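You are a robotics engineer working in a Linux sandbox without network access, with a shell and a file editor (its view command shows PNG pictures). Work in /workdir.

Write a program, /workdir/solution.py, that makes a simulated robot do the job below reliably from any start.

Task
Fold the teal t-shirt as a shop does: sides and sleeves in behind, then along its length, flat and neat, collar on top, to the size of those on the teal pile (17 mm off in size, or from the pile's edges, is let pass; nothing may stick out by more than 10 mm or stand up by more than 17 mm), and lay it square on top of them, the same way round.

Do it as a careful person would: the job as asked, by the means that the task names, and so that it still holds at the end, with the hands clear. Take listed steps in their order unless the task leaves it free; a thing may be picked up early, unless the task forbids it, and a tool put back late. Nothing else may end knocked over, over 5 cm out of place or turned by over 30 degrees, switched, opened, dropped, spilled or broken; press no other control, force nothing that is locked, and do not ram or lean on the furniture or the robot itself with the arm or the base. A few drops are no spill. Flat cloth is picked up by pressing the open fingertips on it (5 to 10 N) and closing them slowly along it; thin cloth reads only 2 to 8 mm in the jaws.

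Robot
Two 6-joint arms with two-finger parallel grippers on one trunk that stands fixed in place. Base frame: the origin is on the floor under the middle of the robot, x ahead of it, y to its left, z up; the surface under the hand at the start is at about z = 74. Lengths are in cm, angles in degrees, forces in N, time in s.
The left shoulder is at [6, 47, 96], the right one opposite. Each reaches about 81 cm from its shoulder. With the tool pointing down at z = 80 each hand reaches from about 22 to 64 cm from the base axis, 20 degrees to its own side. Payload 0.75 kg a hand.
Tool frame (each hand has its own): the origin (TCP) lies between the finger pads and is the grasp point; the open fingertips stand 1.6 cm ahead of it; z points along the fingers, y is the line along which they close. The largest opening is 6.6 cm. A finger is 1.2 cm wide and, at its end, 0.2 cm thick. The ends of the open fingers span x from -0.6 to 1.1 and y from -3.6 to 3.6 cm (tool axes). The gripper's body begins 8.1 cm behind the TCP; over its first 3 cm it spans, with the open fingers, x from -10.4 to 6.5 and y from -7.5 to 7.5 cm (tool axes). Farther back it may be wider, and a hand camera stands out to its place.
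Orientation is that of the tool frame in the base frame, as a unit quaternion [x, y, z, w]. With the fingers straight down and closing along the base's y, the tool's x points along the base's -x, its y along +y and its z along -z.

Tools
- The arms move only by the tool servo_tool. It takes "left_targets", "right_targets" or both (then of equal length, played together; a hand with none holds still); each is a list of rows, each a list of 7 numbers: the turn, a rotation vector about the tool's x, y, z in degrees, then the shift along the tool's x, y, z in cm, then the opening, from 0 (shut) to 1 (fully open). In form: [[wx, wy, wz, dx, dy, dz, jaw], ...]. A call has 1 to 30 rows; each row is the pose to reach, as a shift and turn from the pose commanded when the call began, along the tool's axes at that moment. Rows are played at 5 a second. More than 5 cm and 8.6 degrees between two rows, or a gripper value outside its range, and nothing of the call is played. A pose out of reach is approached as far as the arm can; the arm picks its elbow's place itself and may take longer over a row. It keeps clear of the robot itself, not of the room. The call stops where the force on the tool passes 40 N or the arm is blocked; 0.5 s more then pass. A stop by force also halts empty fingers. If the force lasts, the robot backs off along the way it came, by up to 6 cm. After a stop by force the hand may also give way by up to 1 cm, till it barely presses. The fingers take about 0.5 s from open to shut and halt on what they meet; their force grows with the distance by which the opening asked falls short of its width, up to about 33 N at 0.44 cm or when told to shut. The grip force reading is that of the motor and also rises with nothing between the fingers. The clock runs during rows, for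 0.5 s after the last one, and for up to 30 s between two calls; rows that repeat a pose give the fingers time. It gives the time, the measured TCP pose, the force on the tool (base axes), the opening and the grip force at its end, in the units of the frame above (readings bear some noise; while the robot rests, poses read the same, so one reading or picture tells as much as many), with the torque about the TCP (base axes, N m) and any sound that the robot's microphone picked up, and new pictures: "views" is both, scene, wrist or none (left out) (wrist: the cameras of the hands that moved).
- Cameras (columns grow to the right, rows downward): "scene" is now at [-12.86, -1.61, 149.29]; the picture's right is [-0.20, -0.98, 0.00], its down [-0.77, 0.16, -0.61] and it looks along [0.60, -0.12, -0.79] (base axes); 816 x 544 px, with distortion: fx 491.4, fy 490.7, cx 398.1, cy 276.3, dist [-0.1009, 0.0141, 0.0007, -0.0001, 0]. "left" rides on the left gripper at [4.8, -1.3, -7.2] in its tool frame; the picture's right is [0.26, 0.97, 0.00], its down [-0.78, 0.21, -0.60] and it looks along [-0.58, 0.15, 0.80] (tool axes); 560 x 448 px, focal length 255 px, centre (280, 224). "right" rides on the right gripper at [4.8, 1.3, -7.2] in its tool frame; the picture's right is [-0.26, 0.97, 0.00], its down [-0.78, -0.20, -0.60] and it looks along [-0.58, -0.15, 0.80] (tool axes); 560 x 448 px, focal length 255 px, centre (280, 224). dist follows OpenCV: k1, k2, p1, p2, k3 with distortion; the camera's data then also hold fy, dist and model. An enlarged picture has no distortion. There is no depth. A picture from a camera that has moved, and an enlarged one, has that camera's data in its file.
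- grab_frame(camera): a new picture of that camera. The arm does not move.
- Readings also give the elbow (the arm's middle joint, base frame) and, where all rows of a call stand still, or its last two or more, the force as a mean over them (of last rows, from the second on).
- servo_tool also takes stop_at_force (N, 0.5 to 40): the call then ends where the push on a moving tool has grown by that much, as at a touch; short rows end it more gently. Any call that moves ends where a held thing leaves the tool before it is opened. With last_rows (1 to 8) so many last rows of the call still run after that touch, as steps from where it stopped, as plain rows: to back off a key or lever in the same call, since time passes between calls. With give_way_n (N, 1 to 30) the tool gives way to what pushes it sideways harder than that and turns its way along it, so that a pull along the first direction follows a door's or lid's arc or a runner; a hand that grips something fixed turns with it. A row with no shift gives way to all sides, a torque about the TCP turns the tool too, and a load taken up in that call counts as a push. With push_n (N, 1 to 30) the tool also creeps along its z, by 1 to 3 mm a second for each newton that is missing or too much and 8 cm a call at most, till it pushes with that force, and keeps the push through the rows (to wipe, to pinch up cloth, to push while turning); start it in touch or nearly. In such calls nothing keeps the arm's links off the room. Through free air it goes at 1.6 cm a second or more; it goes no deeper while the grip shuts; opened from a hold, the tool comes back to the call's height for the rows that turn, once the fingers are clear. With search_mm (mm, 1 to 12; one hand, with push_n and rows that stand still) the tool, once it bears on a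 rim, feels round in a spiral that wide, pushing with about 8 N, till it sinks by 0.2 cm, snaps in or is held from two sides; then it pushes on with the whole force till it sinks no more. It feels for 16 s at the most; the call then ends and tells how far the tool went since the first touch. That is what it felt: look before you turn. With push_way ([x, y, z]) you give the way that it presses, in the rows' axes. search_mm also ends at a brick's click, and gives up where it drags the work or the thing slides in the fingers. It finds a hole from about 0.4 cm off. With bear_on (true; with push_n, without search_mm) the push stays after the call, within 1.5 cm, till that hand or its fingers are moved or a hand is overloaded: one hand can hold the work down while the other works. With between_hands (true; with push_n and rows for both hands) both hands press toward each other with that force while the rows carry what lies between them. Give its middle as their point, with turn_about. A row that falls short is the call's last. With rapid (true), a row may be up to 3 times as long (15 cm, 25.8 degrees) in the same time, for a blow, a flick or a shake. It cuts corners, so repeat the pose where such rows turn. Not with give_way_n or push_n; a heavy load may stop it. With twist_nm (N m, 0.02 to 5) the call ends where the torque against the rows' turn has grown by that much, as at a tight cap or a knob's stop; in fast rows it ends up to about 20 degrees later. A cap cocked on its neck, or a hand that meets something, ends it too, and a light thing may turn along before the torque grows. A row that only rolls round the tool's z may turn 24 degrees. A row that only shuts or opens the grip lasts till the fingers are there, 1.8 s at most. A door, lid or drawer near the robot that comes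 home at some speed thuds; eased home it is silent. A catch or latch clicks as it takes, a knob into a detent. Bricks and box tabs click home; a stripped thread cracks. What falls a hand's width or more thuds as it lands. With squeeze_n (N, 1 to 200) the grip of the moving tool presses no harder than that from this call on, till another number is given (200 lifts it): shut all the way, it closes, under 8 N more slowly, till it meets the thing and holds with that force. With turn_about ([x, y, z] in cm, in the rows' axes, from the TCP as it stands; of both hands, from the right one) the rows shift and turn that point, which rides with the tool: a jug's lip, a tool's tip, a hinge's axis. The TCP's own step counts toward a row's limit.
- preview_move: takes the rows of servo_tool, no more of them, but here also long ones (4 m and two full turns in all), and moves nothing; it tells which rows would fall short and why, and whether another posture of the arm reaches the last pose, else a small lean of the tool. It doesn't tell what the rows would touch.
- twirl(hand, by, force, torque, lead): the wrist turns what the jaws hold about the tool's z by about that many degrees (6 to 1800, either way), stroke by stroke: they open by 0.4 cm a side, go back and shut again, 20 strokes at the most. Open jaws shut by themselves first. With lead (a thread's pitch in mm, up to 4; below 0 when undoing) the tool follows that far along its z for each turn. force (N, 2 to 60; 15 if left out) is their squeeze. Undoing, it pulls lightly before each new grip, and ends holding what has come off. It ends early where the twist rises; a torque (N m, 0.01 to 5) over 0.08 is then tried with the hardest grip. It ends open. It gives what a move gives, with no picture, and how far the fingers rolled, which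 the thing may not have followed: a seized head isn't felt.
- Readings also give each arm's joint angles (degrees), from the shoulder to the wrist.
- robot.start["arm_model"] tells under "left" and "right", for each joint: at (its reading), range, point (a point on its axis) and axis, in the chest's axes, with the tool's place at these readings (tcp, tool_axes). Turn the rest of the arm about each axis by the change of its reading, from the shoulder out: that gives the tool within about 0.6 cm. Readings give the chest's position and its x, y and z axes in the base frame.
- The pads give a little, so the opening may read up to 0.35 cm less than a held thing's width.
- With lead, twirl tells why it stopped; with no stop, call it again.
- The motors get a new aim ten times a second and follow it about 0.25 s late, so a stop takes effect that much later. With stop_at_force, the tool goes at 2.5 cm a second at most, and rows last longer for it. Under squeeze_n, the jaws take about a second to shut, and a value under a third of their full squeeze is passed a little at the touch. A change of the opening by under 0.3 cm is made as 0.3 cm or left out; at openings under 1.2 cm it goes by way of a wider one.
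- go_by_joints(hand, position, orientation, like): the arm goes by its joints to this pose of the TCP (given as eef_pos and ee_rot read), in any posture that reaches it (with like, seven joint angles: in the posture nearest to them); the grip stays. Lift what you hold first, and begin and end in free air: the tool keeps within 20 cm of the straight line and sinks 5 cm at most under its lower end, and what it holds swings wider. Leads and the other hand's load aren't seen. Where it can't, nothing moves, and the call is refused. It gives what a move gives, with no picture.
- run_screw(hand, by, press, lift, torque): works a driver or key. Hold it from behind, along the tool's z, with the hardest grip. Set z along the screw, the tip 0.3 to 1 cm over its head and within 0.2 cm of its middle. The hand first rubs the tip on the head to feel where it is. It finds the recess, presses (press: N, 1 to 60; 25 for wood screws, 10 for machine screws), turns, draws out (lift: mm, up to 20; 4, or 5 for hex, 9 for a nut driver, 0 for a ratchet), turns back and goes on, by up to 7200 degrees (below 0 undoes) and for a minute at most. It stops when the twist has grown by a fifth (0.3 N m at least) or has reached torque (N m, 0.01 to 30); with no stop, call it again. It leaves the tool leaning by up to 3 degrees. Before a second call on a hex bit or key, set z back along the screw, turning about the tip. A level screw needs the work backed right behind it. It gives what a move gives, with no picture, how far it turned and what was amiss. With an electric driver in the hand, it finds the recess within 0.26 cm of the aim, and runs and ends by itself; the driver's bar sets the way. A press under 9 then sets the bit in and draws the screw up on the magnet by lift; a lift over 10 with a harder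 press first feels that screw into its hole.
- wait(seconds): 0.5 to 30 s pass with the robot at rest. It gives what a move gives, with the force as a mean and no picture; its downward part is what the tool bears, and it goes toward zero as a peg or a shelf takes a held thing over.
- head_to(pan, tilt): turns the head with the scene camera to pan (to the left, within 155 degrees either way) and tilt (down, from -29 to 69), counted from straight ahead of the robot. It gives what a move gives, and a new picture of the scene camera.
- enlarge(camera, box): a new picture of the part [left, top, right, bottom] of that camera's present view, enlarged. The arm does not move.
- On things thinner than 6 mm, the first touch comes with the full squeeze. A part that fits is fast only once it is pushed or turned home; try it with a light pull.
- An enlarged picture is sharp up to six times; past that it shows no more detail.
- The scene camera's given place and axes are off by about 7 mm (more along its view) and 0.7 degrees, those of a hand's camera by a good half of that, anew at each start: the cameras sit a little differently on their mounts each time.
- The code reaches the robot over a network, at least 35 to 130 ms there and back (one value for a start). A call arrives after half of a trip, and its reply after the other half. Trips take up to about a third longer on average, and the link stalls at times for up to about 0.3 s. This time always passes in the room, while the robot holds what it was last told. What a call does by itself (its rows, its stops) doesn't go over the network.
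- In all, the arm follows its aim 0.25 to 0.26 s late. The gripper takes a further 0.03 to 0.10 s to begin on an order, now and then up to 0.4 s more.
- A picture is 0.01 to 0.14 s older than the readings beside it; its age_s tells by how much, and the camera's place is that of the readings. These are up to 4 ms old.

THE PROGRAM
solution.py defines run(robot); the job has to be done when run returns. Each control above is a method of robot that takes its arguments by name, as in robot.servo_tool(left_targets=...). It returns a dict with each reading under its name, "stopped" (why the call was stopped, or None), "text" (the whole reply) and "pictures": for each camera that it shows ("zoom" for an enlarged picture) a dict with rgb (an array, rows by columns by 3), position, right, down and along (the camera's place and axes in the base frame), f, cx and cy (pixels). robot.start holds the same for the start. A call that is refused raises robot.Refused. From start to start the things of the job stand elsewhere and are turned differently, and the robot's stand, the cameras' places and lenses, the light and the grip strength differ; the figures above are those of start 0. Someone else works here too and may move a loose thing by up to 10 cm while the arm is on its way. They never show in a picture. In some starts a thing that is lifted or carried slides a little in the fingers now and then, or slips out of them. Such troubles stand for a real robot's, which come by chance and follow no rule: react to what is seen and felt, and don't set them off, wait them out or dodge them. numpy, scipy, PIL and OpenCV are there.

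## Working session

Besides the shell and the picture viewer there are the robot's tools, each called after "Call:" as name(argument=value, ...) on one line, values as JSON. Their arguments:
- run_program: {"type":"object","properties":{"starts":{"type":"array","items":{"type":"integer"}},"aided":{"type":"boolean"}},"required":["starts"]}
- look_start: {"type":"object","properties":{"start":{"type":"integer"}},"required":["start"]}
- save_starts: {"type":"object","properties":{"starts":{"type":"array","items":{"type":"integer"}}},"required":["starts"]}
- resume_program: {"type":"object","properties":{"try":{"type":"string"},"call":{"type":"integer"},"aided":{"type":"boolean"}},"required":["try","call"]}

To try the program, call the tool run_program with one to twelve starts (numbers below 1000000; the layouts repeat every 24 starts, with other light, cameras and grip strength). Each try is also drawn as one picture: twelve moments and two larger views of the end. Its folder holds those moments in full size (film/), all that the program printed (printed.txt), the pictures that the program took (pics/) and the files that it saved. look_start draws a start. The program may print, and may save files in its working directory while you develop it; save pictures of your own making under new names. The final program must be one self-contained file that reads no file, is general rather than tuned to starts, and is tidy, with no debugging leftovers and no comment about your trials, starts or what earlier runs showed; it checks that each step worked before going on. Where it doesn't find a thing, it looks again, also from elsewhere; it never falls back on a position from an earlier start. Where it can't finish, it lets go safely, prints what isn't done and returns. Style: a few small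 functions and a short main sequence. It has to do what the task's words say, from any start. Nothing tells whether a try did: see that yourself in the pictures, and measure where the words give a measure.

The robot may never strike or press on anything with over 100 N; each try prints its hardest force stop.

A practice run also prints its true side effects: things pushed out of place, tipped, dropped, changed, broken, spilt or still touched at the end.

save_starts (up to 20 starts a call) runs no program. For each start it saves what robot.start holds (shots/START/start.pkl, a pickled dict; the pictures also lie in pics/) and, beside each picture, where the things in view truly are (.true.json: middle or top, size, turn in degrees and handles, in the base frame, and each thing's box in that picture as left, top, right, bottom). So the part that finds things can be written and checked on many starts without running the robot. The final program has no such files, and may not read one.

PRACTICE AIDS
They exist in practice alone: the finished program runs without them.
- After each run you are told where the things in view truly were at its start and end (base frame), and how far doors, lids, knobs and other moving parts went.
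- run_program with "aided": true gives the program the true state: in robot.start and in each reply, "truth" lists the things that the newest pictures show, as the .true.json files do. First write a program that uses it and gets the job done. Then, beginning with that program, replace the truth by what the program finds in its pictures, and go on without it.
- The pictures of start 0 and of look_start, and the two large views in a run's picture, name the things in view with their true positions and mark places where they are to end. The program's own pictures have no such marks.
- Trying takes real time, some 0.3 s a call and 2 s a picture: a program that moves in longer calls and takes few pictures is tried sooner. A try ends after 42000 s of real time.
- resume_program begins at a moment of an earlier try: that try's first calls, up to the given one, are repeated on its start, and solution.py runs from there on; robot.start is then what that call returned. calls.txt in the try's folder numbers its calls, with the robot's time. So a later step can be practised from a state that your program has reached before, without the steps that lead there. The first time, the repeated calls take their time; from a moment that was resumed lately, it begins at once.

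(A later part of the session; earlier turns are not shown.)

Call:
run_program(starts=[50,51,52,53,54,55,56,57,58,59,60,61], aided=true)

```text
start 50: the program ran to its end; ended at 234 s after 125 calls; force stops 0; side effects: none; picture: runs/015_start50/film.png
truly, at the start (base frame, cm): teal t-shirt middle [42.7, 12.5, 76.2], its own corners (two of the hem, then the upper outer ends) [[37.2, 12.4, 74.3], [43.4, 12.9, 74.2], [43.3, 5.5, 74.1], [43.3, 24.8, 74.2]], the middle of its top edge [48.4, 13.9, 74.2], 22% lying open; folded teal t-shirt middle [39.5, -22.3, 77.1], turned -96.0 degrees; folded teal t-shirt middle [40.5, -22.6, 75.0], turned -99.0 degrees
truly, at the end (base frame, cm): teal t-shirt middle [39.9, 22.5, 74.8], its own corners (two of the hem, then the upper outer ends) [[43.9, 4.6, 75.1], [36.4, 1.6, 75.6], [44.8, 31.2, 74.6], [39.3, 34.1, 75.8]], the middle of its top edge [40.9, 42.2, 74.2], 53% lying open
no grip

start 51: the program ran to its end; ended at 218 s after 116 calls; force stops 0; side effects: none; picture: runs/015_start51/film.png
truly, at the start (base frame, cm): teal t-shirt middle [47.7, -2.3, 76.2], its own corners (two of the hem, then the upper outer ends) [[43.9, -6.3, 74.3], [47.9, -1.6, 74.2], [53.1, -6.8, 74.1], [39.4, 6.7, 74.1]], the middle of its top edge [50.7, 2.7, 74.2], 22% lying open; folded teal t-shirt middle [48.8, -42.9, 77.1], turned -111.0 degrees; folded teal t-shirt middle [49.7, -42.6, 75.0], turned -114.0 degrees
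truly, at the end (base frame, cm): teal t-shirt middle [42.2, 22.0, 74.5], its own corners (two of the hem, then the upper outer ends) [[52.5, -0.5, 74.2], [36.2, 0.8, 75.3], [44.1, 29.1, 74.7], [62.6, 29.2, 74.1]], the middle of its top edge [41.5, 42.3, 74.2], 75% lying open; brown carton right bottom flap middle [27.7, 85.0, 74.5], turned to -0.0 degrees (shut 90.0, open 0.0); brown carton back bottom flap middle [27.3, 88.0, 75.1], turned to 0.0 degrees (shut 90.0, open 0.0)
truly, parts that move: brown carton right bottom flap turns from 90 (shut) to 0 (open) degrees: -0 at the start, -0 to -0 on the way, -0 at the end; brown carton right wall turns from 90 (shut) to 0 (open) degrees: 2 at the start, 2 to 2 on the way, 2 at the end; brown carton back bottom flap turns from 90 (shut) to 0 (open) degrees: 0 at the start, 0 to 0 on the way, 0 at the end; brown carton back top flap turns from 90 (shut) to 0 (open) degrees: 0 at the start, 0 to 0 on the way, 0 at the end; brown carton back wall turns from 90 (shut) to 0 (open) degrees: 178 at the start, 178 to 178 on the way, 178 at the end
no grip

start 52: the program ran to its end; ended at 297 s after 158 calls; force stops 0; side effects: none; picture: runs/015_start52/film.png
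truly, at the start (base frame, cm): teal t-shirt middle [42.5, -2.5, 76.2], its own corners (two of the hem, then the upper outer ends) [[37.7, -5.3, 74.3], [42.8, -1.9, 74.2], [46.4, -8.3, 74.1], [36.9, 8.5, 74.1]], the middle of its top edge [46.7, 1.5, 74.2], 22% lying open; folded teal t-shirt middle [46.4, -31.4, 77.1], turned -89.0 degrees; folded teal t-shirt middle [47.4, -31.0, 75.0], turned -91.0 degrees
truly, at the end (base frame, cm): teal t-shirt middle [36.4, 7.4, 75.2], its own corners (two of the hem, then the upper outer ends) [[43.8, 15.5, 75.9], [36.6, 17.1, 74.6], [39.6, 9.1, 74.5], [33.9, 10.6, 74.8]], the middle of its top edge [36.4, 20.0, 74.2], 31% lying open
truly, parts that move: brown carton right wall turns from 90 (shut) to 0 (open) degrees: 2 at the start, 2 to 2 on the way, 2 at the end; brown carton back top flap turns from 90 (shut) to 0 (open) degrees: 0 at the start, 0 to 0 on the way, 0 at the end; brown carton right bottom flap turns from 90 (shut) to 0 (open) degrees: -0 at the start, -0 to -0 on the way, -0 at the end
no grip

start 53: the program ran to its end; ended at 214 s after 107 calls; force stops 0; side effects: none; picture: runs/015_start53/film.png
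truly, at the start (base frame, cm): teal t-shirt middle [51.3, -0.4, 76.2], its own corners (two of the hem, then the upper outer ends) [[46.6, -3.4, 74.3], [51.6, 0.3, 74.2], [55.4, -6.1, 74.1], [45.4, 10.4, 74.2]], the middle of its top edge [55.4, 3.7, 74.2], 22% lying open; folded teal t-shirt middle [41.8, -29.6, 77.1], turned -113.0 degrees; folded teal t-shirt middle [42.7, -29.1, 75.0], turned -116.0 degrees
truly, at the end (base frame, cm): teal t-shirt middle [41.3, 20.4, 74.8], its own corners (two of the hem, then the upper outer ends) [[42.5, 29.8, 76.0], [43.7, 44.8, 74.2], [66.2, 18.8, 74.3], [27.6, 2.4, 76.2]], the middle of its top edge [44.4, 4.0, 74.2], 70% lying open; brown carton right bottom flap middle [27.7, 85.0, 74.5], turned to -0.0 degrees (shut 90.0, open 0.0)
truly, parts that move: brown carton right bottom flap turns from 90 (shut) to 0 (open) degrees: -0 at the start, -0 to -0 on the way, -0 at the end; brown carton right wall turns from 90 (shut) to 0 (open) degrees: 2 at the start, 2 to 2 on the way, 2 at the end; brown carton back top flap turns from 90 (shut) to 0 (open) degrees: 0 at the start, 0 to 0 on the way, 0 at the end; brown carton back wall turns from 90 (shut) to 0 (open) degrees: 178 at the start, 178 to 178 on the way, 178 at the end; brown carton back bottom flap turns from 90 (shut) to 0 (open) degrees: 0 at the start, 0 to 0 on the way, 0 at the end
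no flip fit

start 54: the program ran to its end; ended at 268 s after 147 calls; force stops 0; side effects: none; picture: runs/015_start54/film.png
truly, at the start (base frame, cm): teal t-shirt middle [46.8, 10.2, 76.2], its own corners (two of the hem, then the upper outer ends) [[41.3, 9.3, 74.3], [47.3, 10.6, 74.2], [48.3, 3.3, 74.1], [45.7, 22.4, 74.2]], the middle of its top edge [52.2, 12.3, 74.2], 22% lying open; folded teal t-shirt middle [56.6, -19.7, 77.1], turned -76.0 degrees; folded teal t-shirt middle [57.6, -18.5, 75.0], turned -79.0 degrees
truly, at the end (base frame, cm): teal t-shirt middle [40.2, 11.7, 75.1], its own corners (two of the hem, then the upper outer ends) [[42.3, 22.0, 76.2], [33.7, 14.7, 75.3], [42.7, 14.4, 74.5], [37.1, 13.5, 76.0]], the middle of its top edge [36.2, 24.1, 74.2], 31% lying open
no grip

start 55: the program ran to its end; ended at 230 s after 118 calls; force stops 0; side effects: none; picture: runs/015_start55/film.png
truly, at the start (base frame, cm): teal t-shirt middle [45.2, -9.4, 76.2], its own corners (two of the hem, then the upper outer ends) [[40.4, -12.3, 74.3], [45.5, -8.8, 74.2], [49.2, -15.2, 74.1], [39.5, 1.5, 74.1]], the middle of its top edge [49.3, -5.4, 74.2], 22% lying open; folded teal t-shirt middle [37.0, -35.1, 77.1], turned -87.0 degrees; folded teal t-shirt middle [38.1, -34.6, 75.0], turned -90.0 degrees
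truly, at the end (base frame, cm): teal t-shirt middle [36.9, -35.5, 79.6], its own corners (two of the hem, then the upper outer ends) [[42.5, -29.0, 78.6], [44.9, -41.5, 76.3], [43.7, -32.5, 80.0], [33.7, -33.5, 79.6]], the middle of its top edge [46.2, -36.2, 75.0], 26% lying open; brown carton right bottom flap middle [27.7, 85.0, 74.5], turned to -0.0 degrees (shut 90.0, open 0.0)
truly, parts that move: brown carton right bottom flap turns from 90 (shut) to 0 (open) degrees: -0 at the start, -0 to -0 on the way, -0 at the end; brown carton right wall turns from 90 (shut) to 0 (open) degrees: 2 at the start, 2 to 2 on the way, 2 at the end; brown carton back top flap turns from 90 (shut) to 0 (open) degrees: 0 at the start, 0 to 0 on the way, 0 at the end; brown carton back wall turns from 90 (shut) to 0 (open) degrees: 178 at the start, 178 to 178 on the way, 178 at the end; brown carton back bottom flap turns from 90 (shut) to 0 (open) degrees: 0 at the start, 0 to 0 on the way, 0 at the end

start 56: the program ran to its end; ended at 230 s after 122 calls; force stops 1, the hardest at 50 N; side effects: none; picture: runs/015_start56/film.png
truly, at the start (base frame, cm): teal t-shirt middle [45.9, -3.7, 76.2], its own corners (two of the hem, then the upper outer ends) [[40.4, -4.2, 74.3], [46.5, -3.3, 74.2], [46.9, -10.7, 74.1], [45.7, 8.6, 74.1]], the middle of its top edge [51.4, -2.0, 74.2], 22% lying open; folded teal t-shirt middle [40.5, -30.1, 77.1], turned -108.0 degrees; folded teal t-shirt middle [41.4, -29.9, 75.0], turned -110.0 degrees
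truly, at the end (base frame, cm): teal t-shirt middle [44.3, -31.5, 78.9], its own corners (two of the hem, then the upper outer ends) [[52.3, -27.6, 77.3], [46.6, -40.6, 75.6], [49.3, -27.2, 79.7], [57.9, -30.8, 74.4]], the middle of its top edge [50.7, -29.6, 74.7], 27% lying open; brown carton right bottom flap middle [27.8, 85.0, 74.5], turned to -0.0 degrees (shut 90.0, open 0.0)
truly, parts that move: brown carton right bottom flap turns from 90 (shut) to 0 (open) degrees: -0 at the start, -0 to -0 on the way, -0 at the end; brown carton right wall turns from 90 (shut) to 0 (open) degrees: 2 at the start, 2 to 2 on the way, 2 at the end; brown carton back bottom flap turns from 90 (shut) to 0 (open) degrees: 0 at the start, 0 to 0 on the way, 0 at the end; brown carton back top flap turns from 90 (shut) to 0 (open) degrees: 0 at the start, 0 to 0 on the way, 0 at the end; brown carton back wall turns from 90 (shut) to 0 (open) degrees: 178 at the start, 178 to 178 on the way, 178 at the end

start 57: the program ran to its end; ended at 129 s after 74 calls; force stops 0; side effects: none; picture: runs/015_start57/film.png
truly, at the start (base frame, cm): teal t-shirt middle [56.1, 6.5, 76.2], its own corners (two of the hem, then the upper outer ends) [[51.3, 3.7, 74.3], [56.4, 7.1, 74.2], [60.0, 0.7, 74.1], [50.5, 17.5, 74.1]], the middle of its top edge [60.3, 10.4, 74.2], 22% lying open; folded teal t-shirt middle [43.0, -29.7, 77.1], turned -59.0 degrees; folded teal t-shirt middle [43.6, -29.2, 75.0], turned -62.0 degrees
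truly, at the end (base frame, cm): teal t-shirt middle [37.6, 28.5, 75.2], its own corners (two of the hem, then the upper outer ends) [[20.9, 10.7, 72.8], [28.3, 23.0, 75.5], [50.8, 51.0, 75.6], [39.0, 10.3, 75.8]], the middle of its top edge [46.7, 28.8, 75.2], 46% lying open
no grip

start 58: the program ran to its end; ended at 308 s after 160 calls; force stops 0; side effects: none; picture: runs/015_start58/film.png
truly, at the start (base frame, cm): teal t-shirt middle [48.7, 13.7, 76.2], its own corners (two of the hem, then the upper outer ends) [[44.2, 10.4, 74.3], [49.0, 14.4, 74.2], [53.2, 8.3, 74.1], [42.0, 24.1, 74.2]], the middle of its top edge [52.5, 18.1, 74.2], 22% lying open; folded teal t-shirt middle [52.2, -20.1, 77.1], turned -104.0 degrees; folded teal t-shirt middle [53.1, -20.2, 75.0], turned -106.0 degrees
truly, at the end (base frame, cm): teal t-shirt middle [38.5, 10.5, 75.4], its own corners (two of the hem, then the upper outer ends) [[48.4, 16.7, 75.8], [37.1, 13.9, 75.1], [42.3, 14.0, 74.5], [38.7, 14.7, 75.2]], the middle of its top edge [38.0, 24.6, 74.2], 34% lying open
half

start 59: the program ran to its end; ended at 119 s after 65 calls; force stops 0; side effects: none; picture: runs/015_start59/film.png
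truly, at the start (base frame, cm): teal t-shirt middle [47.8, -7.7, 76.2], its own corners (two of the hem, then the upper outer ends) [[42.4, -9.2, 74.3], [48.3, -7.2, 74.2], [50.0, -14.4, 74.1], [45.4, 4.3, 74.1]], the middle of its top edge [52.9, -5.1, 74.2], 22% lying open; folded teal t-shirt middle [39.5, -34.3, 77.1], turned -64.0 degrees; folded teal t-shirt middle [40.2, -33.8, 75.0], turned -67.0 degrees
truly, at the end (base frame, cm): teal t-shirt middle [42.6, 18.3, 74.6], its own corners (two of the hem, then the upper outer ends) [[43.0, 29.6, 75.7], [44.9, 44.1, 74.2], [68.1, 17.5, 74.6], [27.6, -0.6, 75.3]], the middle of its top edge [47.9, 0.8, 74.2], 78% lying open; brown carton right bottom flap middle [27.8, 85.0, 74.5], turned to -0.0 degrees (shut 90.0, open 0.0); brown carton back bottom flap middle [27.4, 88.0, 75.1], turned to 0.0 degrees (shut 90.0, open 0.0)
truly, parts that move: brown carton right bottom flap turns from 90 (shut) to 0 (open) degrees: -0 at the start, -0 to -0 on the way, -0 at the end; brown carton right wall turns from 90 (shut) to 0 (open) degrees: 2 at the start, 2 to 2 on the way, 2 at the end; brown carton back top flap turns from 90 (shut) to 0 (open) degrees: 0 at the start, 0 to 0 on the way, 0 at the end; brown carton back wall turns from 90 (shut) to 0 (open) degrees: 178 at the start, 178 to 178 on the way, 178 at the end; brown carton back bottom flap turns from 90 (shut) to 0 (open) degrees: 0 at the start, 0 to 0 on the way, 0 at the end
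no flip fit

start 60: the program ran to its end; ended at 215 s after 110 calls; force stops 0; side effects: none; picture: runs/015_start60/film.png
truly, at the start (base frame, cm): teal t-shirt middle [43.4, -5.4, 76.2], its own corners (two of the hem, then the upper outer ends) [[38.3, -7.5, 74.3], [43.9, -4.9, 74.2], [46.5, -11.8, 74.1], [39.5, 6.2, 74.1]], the middle of its top edge [48.2, -2.1, 74.2], 22% lying open; folded teal t-shirt middle [49.0, -25.5, 77.1], turned -102.0 degrees; folded teal t-shirt middle [50.0, -25.7, 75.0], turned -104.0 degrees
truly, at the end (base frame, cm): teal t-shirt middle [45.2, 17.8, 74.9], its own corners (two of the hem, then the upper outer ends) [[43.8, -4.0, 74.2], [33.6, 0.0, 75.1], [45.9, 30.6, 74.5], [63.8, 21.4, 74.5]], the middle of its top edge [48.4, 35.4, 74.2], 65% lying open
truly, parts that move: brown carton right wall turns from 90 (shut) to 0 (open) degrees: 2 at the start, 2 to 2 on the way, 2 at the end; brown carton back top flap turns from 90 (shut) to 0 (open) degrees: 0 at the start, 0 to 0 on the way, 0 at the end; brown carton back wall turns from 90 (shut) to 0 (open) degrees: 178 at the start, 178 to 178 on the way, 178 at the end
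not flat

start 61: the program ran to its end; ended at 239 s after 130 calls; force stops 1, the hardest at 40 N; side effects: none; picture: runs/015_start61/film.png
truly, at the start (base frame, cm): teal t-shirt middle [49.9, 5.8, 76.2], its own corners (two of the hem, then the upper outer ends) [[44.5, 4.6, 74.3], [50.5, 6.3, 74.2], [51.8, -1.0, 74.1], [48.1, 18.0, 74.2]], the middle of its top edge [55.2, 8.2, 74.2], 22% lying open; folded teal t-shirt middle [55.5, -23.8, 77.1], turned -102.0 degrees; folded teal t-shirt middle [56.5, -24.0, 75.0], turned -105.0 degrees
truly, at the end (base frame, cm): teal t-shirt middle [57.4, -25.1, 80.2], its own corners (two of the hem, then the upper outer ends) [[62.4, -22.2, 79.0], [59.4, -28.9, 78.3], [62.6, -21.9, 80.9], [61.8, -30.8, 78.2]], the middle of its top edge [66.9, -28.1, 78.0], 25% lying open
```

```bash
cd /workdir; ls runs | tail -30; wc -l dev/*.py
```

```text
010_start33
010_start34
010_start35
011_start0
012_start0
013_start36
013_start37
013_start38
013_start39
013_start40
013_start41
013_start42
013_start43
013_start44
013_start45
013_start46
013_start47
014_start0
015_start50
015_start51
015_start52
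015_start53
015_start54
015_start55
015_start56
015_start57
015_start58
015_start59
015_start60
015_start61
    59 dev/b3.py
   112 dev/b4.py
   146 dev/b5.py
   183 dev/b6.py
   513 dev/core.py
   452 dev/core_b4.py
   504 dev/core_b5.py
   513 dev/core_b6.py
    13 dev/dry4.py
    15 dev/dry5.py
    23 dev/dry6.py
    26 dev/fake.py
    26 dev/gridview.py
    24 dev/hooks.py
    91 dev/lib0.py
    14 dev/mont.py
  2714 total
```

```bash
cd /workdir; cat dev/core.py
```

```text
import cv2
import numpy as np
from scipy.ndimage import map_coordinates
from scipy.optimize import least_squares
from scipy.spatial.transform import Rotation

TABLE = 74.0
SHOULDER = {"left": np.array([6.0, 47.0, 96.0]), "right": np.array([6.0, -47.0, 96.0])}
PARK = {"left": (24, 64, 112), "right": (24, -64, 112)}
HAND, TIP, JAW, REACH, FAST = 20.0, 1.6, 6.6, 58.5, 9.0
SCALE, FAR, NEAR, LEFT, RIGHT = 10, 92, 18, 66, -70
UP = np.array([0.0, 0.0, 1.0])


def log(*a):
    pass


def dump(*a):
    pass


class Trouble(Exception):
    """A step did not work out."""


# ---------------------------------------------------------------- geometry

def norm(v):
    return np.linalg.norm(v, axis=-1)


def unit(v):
    return np.asarray(v, float) / (norm(v) + 1e-9)


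def way(degrees):
    return np.array([np.cos(np.radians(degrees)), np.sin(np.radians(degrees))])


def angle(v):
    return np.degrees(np.arctan2(v[1], v[0]))


def wrap(degrees, period=360):
    return (degrees + period / 2) % period - period / 2


def at(xy, height):
    return np.array([xy[0], xy[1], TABLE + height])


def turn(axis, degrees):
    return Rotation.from_rotvec(np.asarray(axis, float) * degrees, degrees=True).as_matrix()


def tool(yaw, lean=0.0):
    """Fingers down, closing across the direction yaw and leaning toward it."""
    return turn(UP, yaw) @ turn([0, -1, 0], lean) @ np.diag([-1.0, 1.0, -1.0])


def bearing(hand, p):
    return angle(np.asarray(p)[:2] - SHOULDER[hand][:2])


def within_reach(hand, tip, R):
    """The pose nearest to the one asked for that the arm reaches, by leaning the tool outward."""
    out = tip - SHOULDER[hand]
    far = min(norm(out), REACH + HAND + TIP - 0.3)
    out = unit(out)
    need = np.arccos(np.clip((far ** 2 + (HAND + TIP) ** 2 - REACH ** 2) / (2 * far * (HAND + TIP)), -1, 1))
    excess = np.arccos(np.clip(out @ R[:, 2], -1, 1)) - need
    if excess > 0:
        R = turn(unit(np.cross(R[:, 2], out)), np.degrees(excess)) @ R
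    return SHOULDER[hand] + far * out, R


def leg(hand, start, goal):
    """The poses from one waypoint to the next, as a function of the fraction covered."""
    p, (q, Q) = start[0], within_reach(hand, np.asarray(goal[0], float), goal[1])
    R, Q = turn(UP, -bearing(hand, p)) @ start[1], turn(UP, -bearing(hand, q)) @ Q
    spin = Rotation.from_matrix(R.T @ Q).as_rotvec(degrees=True)

    def pose(t):
        place = p + (q - p) * t
        return *within_reach(hand, place, turn(UP, bearing(hand, place)) @ R @ turn(spin, t)), goal[2]
    return pose


def give(hand, place, force):
    """How far the soft joints yield to a force on the fingertips."""
    out = np.append(place[:2] - SHOULDER[hand][:2], 0)
    axes = np.array([unit(out), np.cross(UP, unit(out)), UP])
    return axes @ force * [1 / 12, out @ out / 18000, out @ out / 40000] @ axes


def tilted(R, toward, degrees):
    """The orientation with the wrist leaning toward a direction, so that the fingers trail."""
    return turn(np.append(way(toward + 90), 0), degrees) @ R


def pinch_pose(hand, xy, out, tilt=0.0, stance=None):
    """A reachable orientation that closes nearly along the direction out, and the direction that it gets.

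    The fingertips are level but for the tilt, which lowers the one on that side."""
    if stance:
        return tilted(tool(out + stance[0], stance[1]), out, tilt), out
    options = []
    for yaw in bearing(hand, xy) + np.arange(-88, 89, 2):
        closing = out + wrap(yaw + 90 - out, 180)
        for lean in range(0, 46, 2):
            R = tilted(tool(yaw, lean), closing, tilt)
            if norm(at(xy, 0) - (HAND + TIP) * R[:, 2] - SHOULDER[hand]) < REACH - 0.4:
                options.append((abs(closing - out) + lean + 4 * max(0, lean - 28), R, closing))
                break
    if not options:
        raise Trouble("the cloth is out of reach")
    return min(options, key=lambda o: o[0])[1:]


# -------------------------------------------------------------------- arms

class Arms:
    """Moves the fingertips along waypoints (place, orientation, opening) in the base frame."""

    def __init__(self, robot):
        self.robot, self.reply = robot, robot.start
        self.offset = {h: np.zeros(3) for h in SHOULDER}
        self.aim = {h: (*self.pose(h), float(self.opening(h) > 1.5)) for h in SHOULDER}
        self.astray, self.closing = set(), {}

    def pose(self, hand):
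        R = Rotation.from_quat(self.reply[hand + "_ee_rot"]).as_matrix()
        return self.reply[hand + "_eef_pos"] + TIP * R[:, 2] + self.offset[hand], R

    def place(self, hand):
        return self.aim[hand][0][:2]

    def opening(self, hand):
        return self.reply[hand + "_opening"]

    def holds(self, hand):
        return self.aim[hand][2] == 0 and self.opening(hand) > 0.06

    def sample(self, paths, step):
        """Rows along the waypoints, each as long as the step and the servo allow."""
        rows, ts, most = [self.aim], np.linspace(0, 1, 41), max(7.6, 1.7 * step)
        for goals in zip(*paths.values()):
            legs = {h: leg(h, rows[-1][h], goal) for h, goal in zip(paths, goals)}
            cost = np.max([[max(norm(q - TIP * Q[:, 2] - p + TIP * R[:, 2]) / step,
                                np.degrees(Rotation.from_matrix(R.T @ Q).magnitude()) / most)
                            for (p, R, _), (q, Q, _) in zip(poses, poses[1:])]
                           for poses in ([pose(t) for t in ts] for pose in legs.values())], 0)
            spent = np.append(0, np.cumsum(cost + 1e-9))
            for t in np.interp(np.linspace(0, spent[-1], int(np.ceil(spent[-1])) + 1)[1:], spent, ts):
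                rows.append({h: pose(t) for h, pose in legs.items()})
        return rows[1:]

    def move(self, paths, step=4.4, **options):
        """Plays the paths together; tells whether they ran to their end."""
        rows = self.sample(paths, step)
        for i in range(0, len(rows), 30):
            targets = {}
            for h in paths:
                p, R, _ = self.aim[h]
                targets[h + "_targets"] = [
                    [*Rotation.from_matrix(R.T @ Q).as_rotvec(degrees=True).tolist(),
                     *(R.T @ (q - TIP * Q[:, 2] - p + TIP * R[:, 2])).tolist(), float(jaw)]
                    for q, Q, jaw in (row[h] for row in rows[i:i + 30])]
            self.reply = self.robot.servo_tool(**targets, rapid=step > 4.5, **options)
            self.aim.update(rows[i:i + 30][-1])
            log("move", self, paths)
            if self.reply["stopped"] or "short by" in self.reply["text"]:
                missed = any(norm(self.pose(h)[0] - self.aim[h][0]) > 4 for h in paths)
                self.aim.update({h: (*self.pose(h), self.aim[h][2]) for h in paths})
                self.astray.update(paths)
                if self.reply["stopped"] or missed:
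                    return False
        return True

    def shifted(self, hand, by, jaw=None):
        p, R, now = self.aim[hand]
        return p + by, R, now if jaw is None else jaw

    def settle(self, *hands):
        """Makes up for the distance by which the hands trail their aims."""
        self.move({h: [self.shifted(h, np.clip(self.aim[h][0] - self.pose(h)[0], -1.5, 1.5) * [1, 1, 0])]
                   for h in hands})

    def park(self, *hands):
        """Takes the open hands out of the picture, by the joints where the aim is no longer known."""
        home = {h: (np.array(PARK[h], float), tool(bearing(h, PARK[h]) / 2), 1) for h in hands}
        rise = {h: (at(self.place(h), max(self.aim[h][0][2] - TABLE, 18)), self.aim[h][1], 1) for h in hands}
        self.move({h: [rise[h], home[h]] for h in hands}, step=FAST)
        for h in self.astray & set(hands):
            p, R, _ = home[h]
            try:
                self.reply = self.robot.go_by_joints(hand=h, position=(p - TIP * R[:, 2] - self.offset[h]).tolist(),
                                                     orientation=Rotation.from_matrix(R).as_quat().tolist())
            except self.robot.Refused as e:
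                log("REFUSED", e)
                continue
            self.aim[h] = home[h]
            self.astray.discard(h)

    def press(self, poses, force=7.0):
        """Sets the fingertips down at each hand's waypoint and presses them on with about that force."""
        self.move({h: [(at(self.place(h), max(self.aim[h][0][2] - TABLE, 14)), self.aim[h][1], jaw),
                       (p + 13 * UP, R, jaw), (p + 8 * UP, R, jaw)] for h, (p, R, jaw) in poses.items()}, step=FAST)
        self.move({h: [(p + height * UP, R, jaw) for height in (4.5, 2.6, 1.8)] for h, (p, R, jaw) in poses.items()})
        soft = {h: give(h, p, UP)[2] for h, (p, _, _) in poses.items()}
        lag = {h: np.clip(self.pose(h)[0] - self.aim[h][0], [-2, -2, -2], [2, 2, 0.9]) for h in poses}
        self.move({h: [(p - lag[h] - force * soft[h] * UP, R, jaw)] for h, (p, R, jaw) in poses.items()}, step=1.8)
        for _ in range(2):
            lack = {h: force - self.reply[h + "_ft_force"][2] for h in poses}
            light = {h: [self.shifted(h, -(0.2 + min(lack[h], 6) * soft[h]) * UP)] for h in poses if lack[h] > 2.5}
            if light:
                self.move(light)

    def pinch(self, spots, opening=4.6, floor=0.0):
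        """Pinches the cloth up between fingers that close on each hand's (place, direction)."""
        poses = {}
        for h, (xy, closing) in spots.items():
            R, self.closing[h] = pinch_pose(h, xy, closing)
            poses[h] = at(xy, floor + 0.25 + 1.1 * norm(R[:2, 2])), R, opening / JAW
        self.press(poses)
        self.move({h: [self.shifted(h, 0, 0)] for h in spots})
        return self.raise_grip({h: pose[0] for h, pose in poses.items()})

    def gather(self, spots, opening=4.8, tilt=3.0, floor=0.0, stances={}):
        """Takes all layers of an edge: a finger pins each hand's place, the other sweeps in from its direction."""
        poses, ends = {}, {}
        for h, (xy, out) in spots.items():
            R, self.closing[h] = pinch_pose(h, xy + way(out) * opening / 2, out, tilt, stances.get(h))
            low = floor + 0.15 + 1.1 * abs(R[2, 0])
            half = opening / 2 * R[:, 1] * np.sign(R[:2, 1] @ way(out))
            poses[h], ends[h] = (at(xy + half[:2], low - half[2]), R, opening / JAW), at(xy, low)
        self.press(poses)
        self.move({h: [self.shifted(h, (ends[h] - poses[h][0]) * [t, t, t / 2] - give(h, ends[h], 9 * np.append(
            way(self.closing[h]), 0)), opening / JAW * jaw) for t, jaw in ((0.2, 0.9), (0.55, 0.6), (0.9, 0.28), (1, 0))]
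            for h in spots})
        return self.raise_grip(ends)

    def raise_grip(self, places):
        self.move({h: [(p + height * UP, self.aim[h][1], 0) for height in (1.0, 2.5)] for h, p in places.items()},
                  views="wrist")
        return all(self.holds(h) for h in places)

    def release(self, *hands, toward=None, stroke=3.0):
        """Lets go and leaves; a held edge is stroked over in the direction given for its hand."""
        on = {h: np.append(way(toward[h]), 0) if h in (toward or {}) else np.zeros(3) for h in hands}
        self.move({h: [self.shifted(h, by, 0.45) for by in (0, 0.1 * on[h], stroke / 2 * on[h], stroke * on[h] + UP,
                                                          stroke * on[h] + 5 * UP)] for h in hands})
        self.park(*hands)

    def upright(self, hand, xy, spin=0.0, toward=0.0, lean=0.0):
        """The hand's orientation at xy, turned by spin, and leaning toward a direction as far as it may."""
        yaw, ahead = angle(self.aim[hand][1][:2, 1]) - 90 + spin, bearing(hand, xy)
        lean = np.clip(min(norm(xy - SHOULDER[hand][:2]) / 2.2, 2.8 * (xy[0] - 25)), 0, lean)
        return tilted(tool(ahead + np.clip(wrap(yaw - ahead), -155, 155)), toward, lean)


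# ------------------------------------------------------------------ camera

def project(picture, points):
    seen = (np.asarray(points, float) - picture["position"]) @ np.array(
        [picture["right"], picture["down"], picture["along"]]).T
    x, y = seen[..., 0] / seen[..., 2], seen[..., 1] / seen[..., 2]
    k1, k2 = picture.get("dist", (0, 0))[:2]
    r = x * x + y * y
    gain = picture["f"] * (1 + k1 * r + k2 * r * r)
    return np.stack([gain * x + picture["cx"], gain * y + picture["cy"]], -1)


def corrected(picture, error):
    axes = np.array([picture["right"], picture["down"], picture["along"]])
    right, down, along = Rotation.from_rotvec(error[:3], degrees=True).as_matrix() @ axes
    return dict(picture, position=picture["position"] + error[3:6] @ axes, right=right, down=down, along=along)


def teal(rgb):
    r, g, b = cv2.GaussianBlur(rgb, (3, 3), 0).astype(np.float32).transpose(2, 0, 1)
    return ((g + b) * 0.39 - r > 4) & (b > 0.7 * g) & (b < 1.25 * g)


def to_table(pixels):
    return np.array([FAR, LEFT]) - np.asarray(pixels, float)[..., ::-1] / SCALE


def to_map(xy):
    return (np.array([FAR, LEFT]) - np.asarray(xy, float))[..., ::-1] * SCALE


def find_fingertips(picture, tips):
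    """The pixels of both open fingertips, near where they are expected."""
    rgb = cv2.GaussianBlur(picture["rgb"], (3, 3), 0)
    grey = rgb.max(2)
    body = np.percentile(grey[~teal(rgb)], 8)
    dark = (grey < body + 0.4 * (np.percentile(grey, 90) - body)) & ~teal(rgb)
    dark = cv2.morphologyEx(dark.astype(np.uint8), cv2.MORPH_OPEN, np.ones((2, 2)))
    _, labels, stats, _ = cv2.connectedComponentsWithStats(dark)
    points = np.argwhere(np.isin(labels, np.flatnonzero(stats[:, 4] > 1500)[1:]))[:, ::-1].astype(float)
    expected = project(picture, tips)
    gap = expected[1] - expected[0]
    down = unit(project(picture, tips[0] - UP) - expected[0])
    u, v = np.linalg.solve(np.array([gap, down]).T, (points - expected[0]).T)
    best = None
    for shift in np.arange(-0.5, 0.5, 0.01):
        sides = [np.flatnonzero((np.abs(u - k - shift) < 0.04) & (v < 0.7 * norm(gap))) for k in (0, 1)]
        if all(len(s) for s in sides):
            ends = [s[v[s] > v[s].max() - 2.5] for s in sides]
            depth = min(v[e].mean() for e in ends) + 0.3 * max(v[e].mean() for e in ends)
            if best is None or depth > best[0]:
                best = depth, np.array([points[e].mean(0) for e in ends])


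class Eye:
    """The head camera, matched to the arms by looking at their fingertips."""

    def __init__(self, robot):
        self.robot, self.error = robot, np.zeros(12)
        self.first = robot.head_to(pan=0, tilt=50)
        self.scene = self.first["pictures"]["scene"]

    def picture(self, points):
        pixels = project(corrected(self.scene, self.error), points)
        box = np.clip([pixels.min(0), pixels.max(0)], 0, self.scene["rgb"].shape[1::-1]).ravel()
        reply = self.robot.enlarge(camera="scene", box=box.tolist())
        self.reply = reply
        return corrected(reply["pictures"]["zoom"], self.error)

    def from_above(self, x=(22, 88), y=(-62, 62), height=0.3):
        """The table as seen from straight above, SCALE pixels to the centimetre."""
        picture = self.picture([at((a, b), 0) for a in x for b in y])
        xy = to_table(np.stack(np.meshgrid(np.arange((LEFT - RIGHT) * SCALE), np.arange((FAR - NEAR) * SCALE)), -1))
        pixels = project(picture, np.dstack([xy, np.full(xy.shape[:2], TABLE + height)])).astype(np.float32)
        return cv2.remap(picture["rgb"], pixels[..., 0], pixels[..., 1], cv2.INTER_LINEAR)

    def calibrate(self, arms):
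        sights = []
        for hand, places in (("left", [(33, 42), (60, 44), (52, 19), (33, 9)]),
                             ("right", [(31, 0), (56, -24), (38, -38)])):
            for xy in places:
                R = tool(angle(np.subtract(xy, self.scene["position"][:2])))
                arms.move({hand: [(at(xy, 14), R, 1), (at(xy, 9), R, 1), (at(xy, 9), R, 1)]})
                p, R = arms.pose(hand)
                tips = np.array([p + R @ [0.9, side * (arms.opening(hand) / 2 + 0.1), 0] for side in (-1, 1)])
                picture = self.picture([p + [a, b, 0] for a in (-5, 5) for b in (-9, 9)])
                found = find_fingertips(picture, tips)
                if found is not None:
                    sights.append((hand, tips, picture, found))
            arms.park(hand)

        def misfit(e):
            gaps = [(project(corrected(picture, e), tips + (e[6:9] if hand == "left" else e[9:])) - found).ravel()
                    * 90 / picture["f"] / 0.2 for hand, tips, picture, found in sights]
            return np.concatenate(gaps + [e / np.repeat([1.5, 1.5, 0.4, 0.4], 3)])

        if len(sights) < 4:
            raise Trouble("the fingertips cannot be seen")
        self.error = least_squares(misfit, self.error, loss="soft_l1").x
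        dump("cal", sights, self.error, misfit(self.error))
        for hand, offset in (("left", self.error[6:9]), ("right", self.error[9:])):
            arms.offset[hand] = offset * [1, 1, 0]
            arms.aim[hand] = arms.shifted(hand, arms.offset[hand])


def outlines(mask, least=60):
    mask = cv2.morphologyEx(mask.astype(np.uint8), cv2.MORPH_OPEN, np.ones((5, 5)))
    found = cv2.findContours(mask, cv2.RETR_EXTERNAL, cv2.CHAIN_APPROX_NONE)[0]
    return [to_table(c[:, 0]) for c in sorted(found, key=cv2.contourArea, reverse=True)
            if cv2.contourArea(c) > least * SCALE ** 2]


def area(outline):
    return cv2.contourArea(np.float32(outline))


def filled(outline, grow=0.0):
    mask = np.zeros(((FAR - NEAR) * SCALE, (LEFT - RIGHT) * SCALE), np.uint8)
    pixels = [np.int32(np.round(to_map(outline)))]
    cv2.fillPoly(mask, pixels, 1)
    if grow:
        cv2.polylines(mask, pixels, True, 1, int(2 * grow * SCALE))
    return mask > 0


def squareness(outline):
    return area(outline) / np.prod(cv2.minAreaRect(np.float32(outline))[1])


def split_heap_and_pile(mask):
    """The outlines of the heap and of the pile, even where they touch."""
    parts = outlines(mask, 150)
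    if len(parts) == 1:
        mask = filled(parts[0])
        depth = cv2.distanceTransform(mask.astype(np.uint8), cv2.DIST_L2, 5)
        for core in np.arange(1, 9, 0.25):
            cores = outlines(depth > core * SCALE, 2)
            if len(cores) > 1:
                a, b = (cv2.distanceTransform(np.uint8(~filled(c)), cv2.DIST_L2, 5) for c in cores[:2])
                parts = outlines(mask & (a < b))[:1] + outlines(mask & (a > b))[:1]
                break
    if len(parts) < 2:
        raise Trouble("the t-shirt and the pile are not both in view")
    return sorted(parts[:2], key=squareness)


def inward(outline, point):
    return unit(outline[norm(outline - point) < 4.5].mean(0) - point)


def corner_spot(outline, point, inset=1.9):
    into = inward(outline, point)
    return point + inset * into, angle(into)


# ------------------------------------------------------------------- shirt

HALF = np.array([(0, -1.0), (2.8, -0.7), (5, 0), (6, -1.1), (14, -3.7), (20, -7.2), (25.2, -10.6), (19.8, -19.3),
                 (16.4, -17.7), (16.3, -43.5), (0, -43.5)])
SHAPE = np.vstack([HALF, HALF[-2:0:-1] * [-1, 1]])


def along(polygon, step=0.5):
    """Evenly spaced points on a clockwise polygon, and its outward normals there."""
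    points, normals = [], []
    for a, b in zip(polygon, np.roll(polygon, -1, 0)):
        count = max(1, int(norm(b - a) / step))
        points.extend(a + (b - a) * (np.arange(count)[:, None] + 0.5) / count)
        normals.extend([way(angle(b - a) + 90)] * count)
    return np.array(points), np.array(normals)


EDGE, NORMALS = along(SHAPE)
YOKE = (EDGE[:, 1] > -9) & (EDGE[:, 0] > -8) & (EDGE[:, 0] < 14)
SLEEVE = (EDGE[:, 1] > -19.4) & (EDGE[:, 0] > 16.5) & (NORMALS[:, 0] > 0)
CORNER = norm(EDGE - HALF[-2]) < 10


class Frame:
    """Places on a flat thing: across it to the right, and along it toward its collar."""

    def __init__(self, origin, heading):
        self.origin, self.heading = np.array(origin, float), heading
        self.axes = np.array([way(heading - 90), way(heading)])

    def __call__(self, *place):
        return self.origin + np.squeeze(place) @ self.axes

    def local(self, xy):
        return (xy - self.origin) @ self.axes.T


def edge_distance(outline):
    """Distance from the outline, negative inside, as a function of places on the table."""
    mask = np.uint8(filled(outline))
    field = (cv2.distanceTransform(1 - mask, cv2.DIST_L2, 5) - cv2.distanceTransform(mask, cv2.DIST_L2, 5)) / SCALE
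    return lambda xy: map_coordinates(field, np.moveaxis(to_map(xy), -1, 0)[::-1], order=1, mode="nearest")


def refit(outline, frame, points, normals):
    """The frame moved so that these points of the shape lie on the outline, and which of them then do."""
    distance = edge_distance(outline)

    def gaps(frame):
        place, out = frame(points), 0.5 * normals @ frame.axes
        return np.where(distance(place + out) - distance(place - out) > 0.6, distance(place), 9)

    for slack in (2.5, 1.5, 1.0):
        near = points[np.abs(gaps(frame)) < slack]
        if len(near) > 5:
            start = np.array([*frame.origin, frame.heading])
            best = least_squares(lambda v: np.append(distance(Frame(v[:2], v[2])(near)), 0.1 * (v - start)), start,
                                 loss="soft_l1", f_scale=0.3, diff_step=1e-3).x
            frame = Frame(best[:2], best[2])
    return frame, np.abs(gaps(frame)) < 0.9


def match(outline, part, guess, shift, spin):
    """The frame near the guess in which this part of the shirt's edge follows the outline, and the share that does."""
    points, normals, distance = EDGE[part], NORMALS[part], edge_distance(outline)
    anchor = points[norm(points - points.mean(0)).argmin()]
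    away = norm(outline[::4] - guess(anchor))
    places, best = outline[::4][away < max(shift, away.min() + 1)], (np.inf,)
    for heading in guess.heading + np.arange(-spin, spin + 1, 3):
        frame = Frame((0, 0), heading)
        cost = sum(np.minimum(abs(distance(places[:, None] + frame(points - depth * normals - anchor)) + depth), 1.2)
                   for depth in (0, 1.2)).mean(1)
        if cost.min() < best[0]:
            best = cost.min(), Frame(places[cost.argmin()] - frame(anchor), heading)
    frame, on_edge = refit(outline, best[1], points, normals)
    return frame, on_edge.mean()


def seams(view):
    """How much darker than its surroundings each pixel is."""
    grey = np.log(view[..., 1:].mean(2).astype(np.float32) + 5)
    return cv2.GaussianBlur(grey, (0, 0), 4) - cv2.GaussianBlur(grey, (0, 0), 1.2)


def neckline(view, frame):
    """How clearly the deep neckline of the front shows."""
    t = np.linspace(-0.95, 0.95, 40)
    arc, dark = np.stack([6 * np.sin(t), -1.2 - 5.8 * np.cos(t)], -1), seams(view)
    return max(np.median(map_coordinates(dark, to_map(frame(arc + [a, b])).T[::-1], order=1))
               for a in np.arange(-0.8, 0.9, 0.2) for b in np.arange(-1, 1.1, 0.1))


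def folded_shape(length):
    half = np.vstack([HALF[:4], [(9.35, -2.1), (9.35, -length), (0, -length)]])
    return np.vstack([half, half[-2:0:-1] * [-1, 1]])
```

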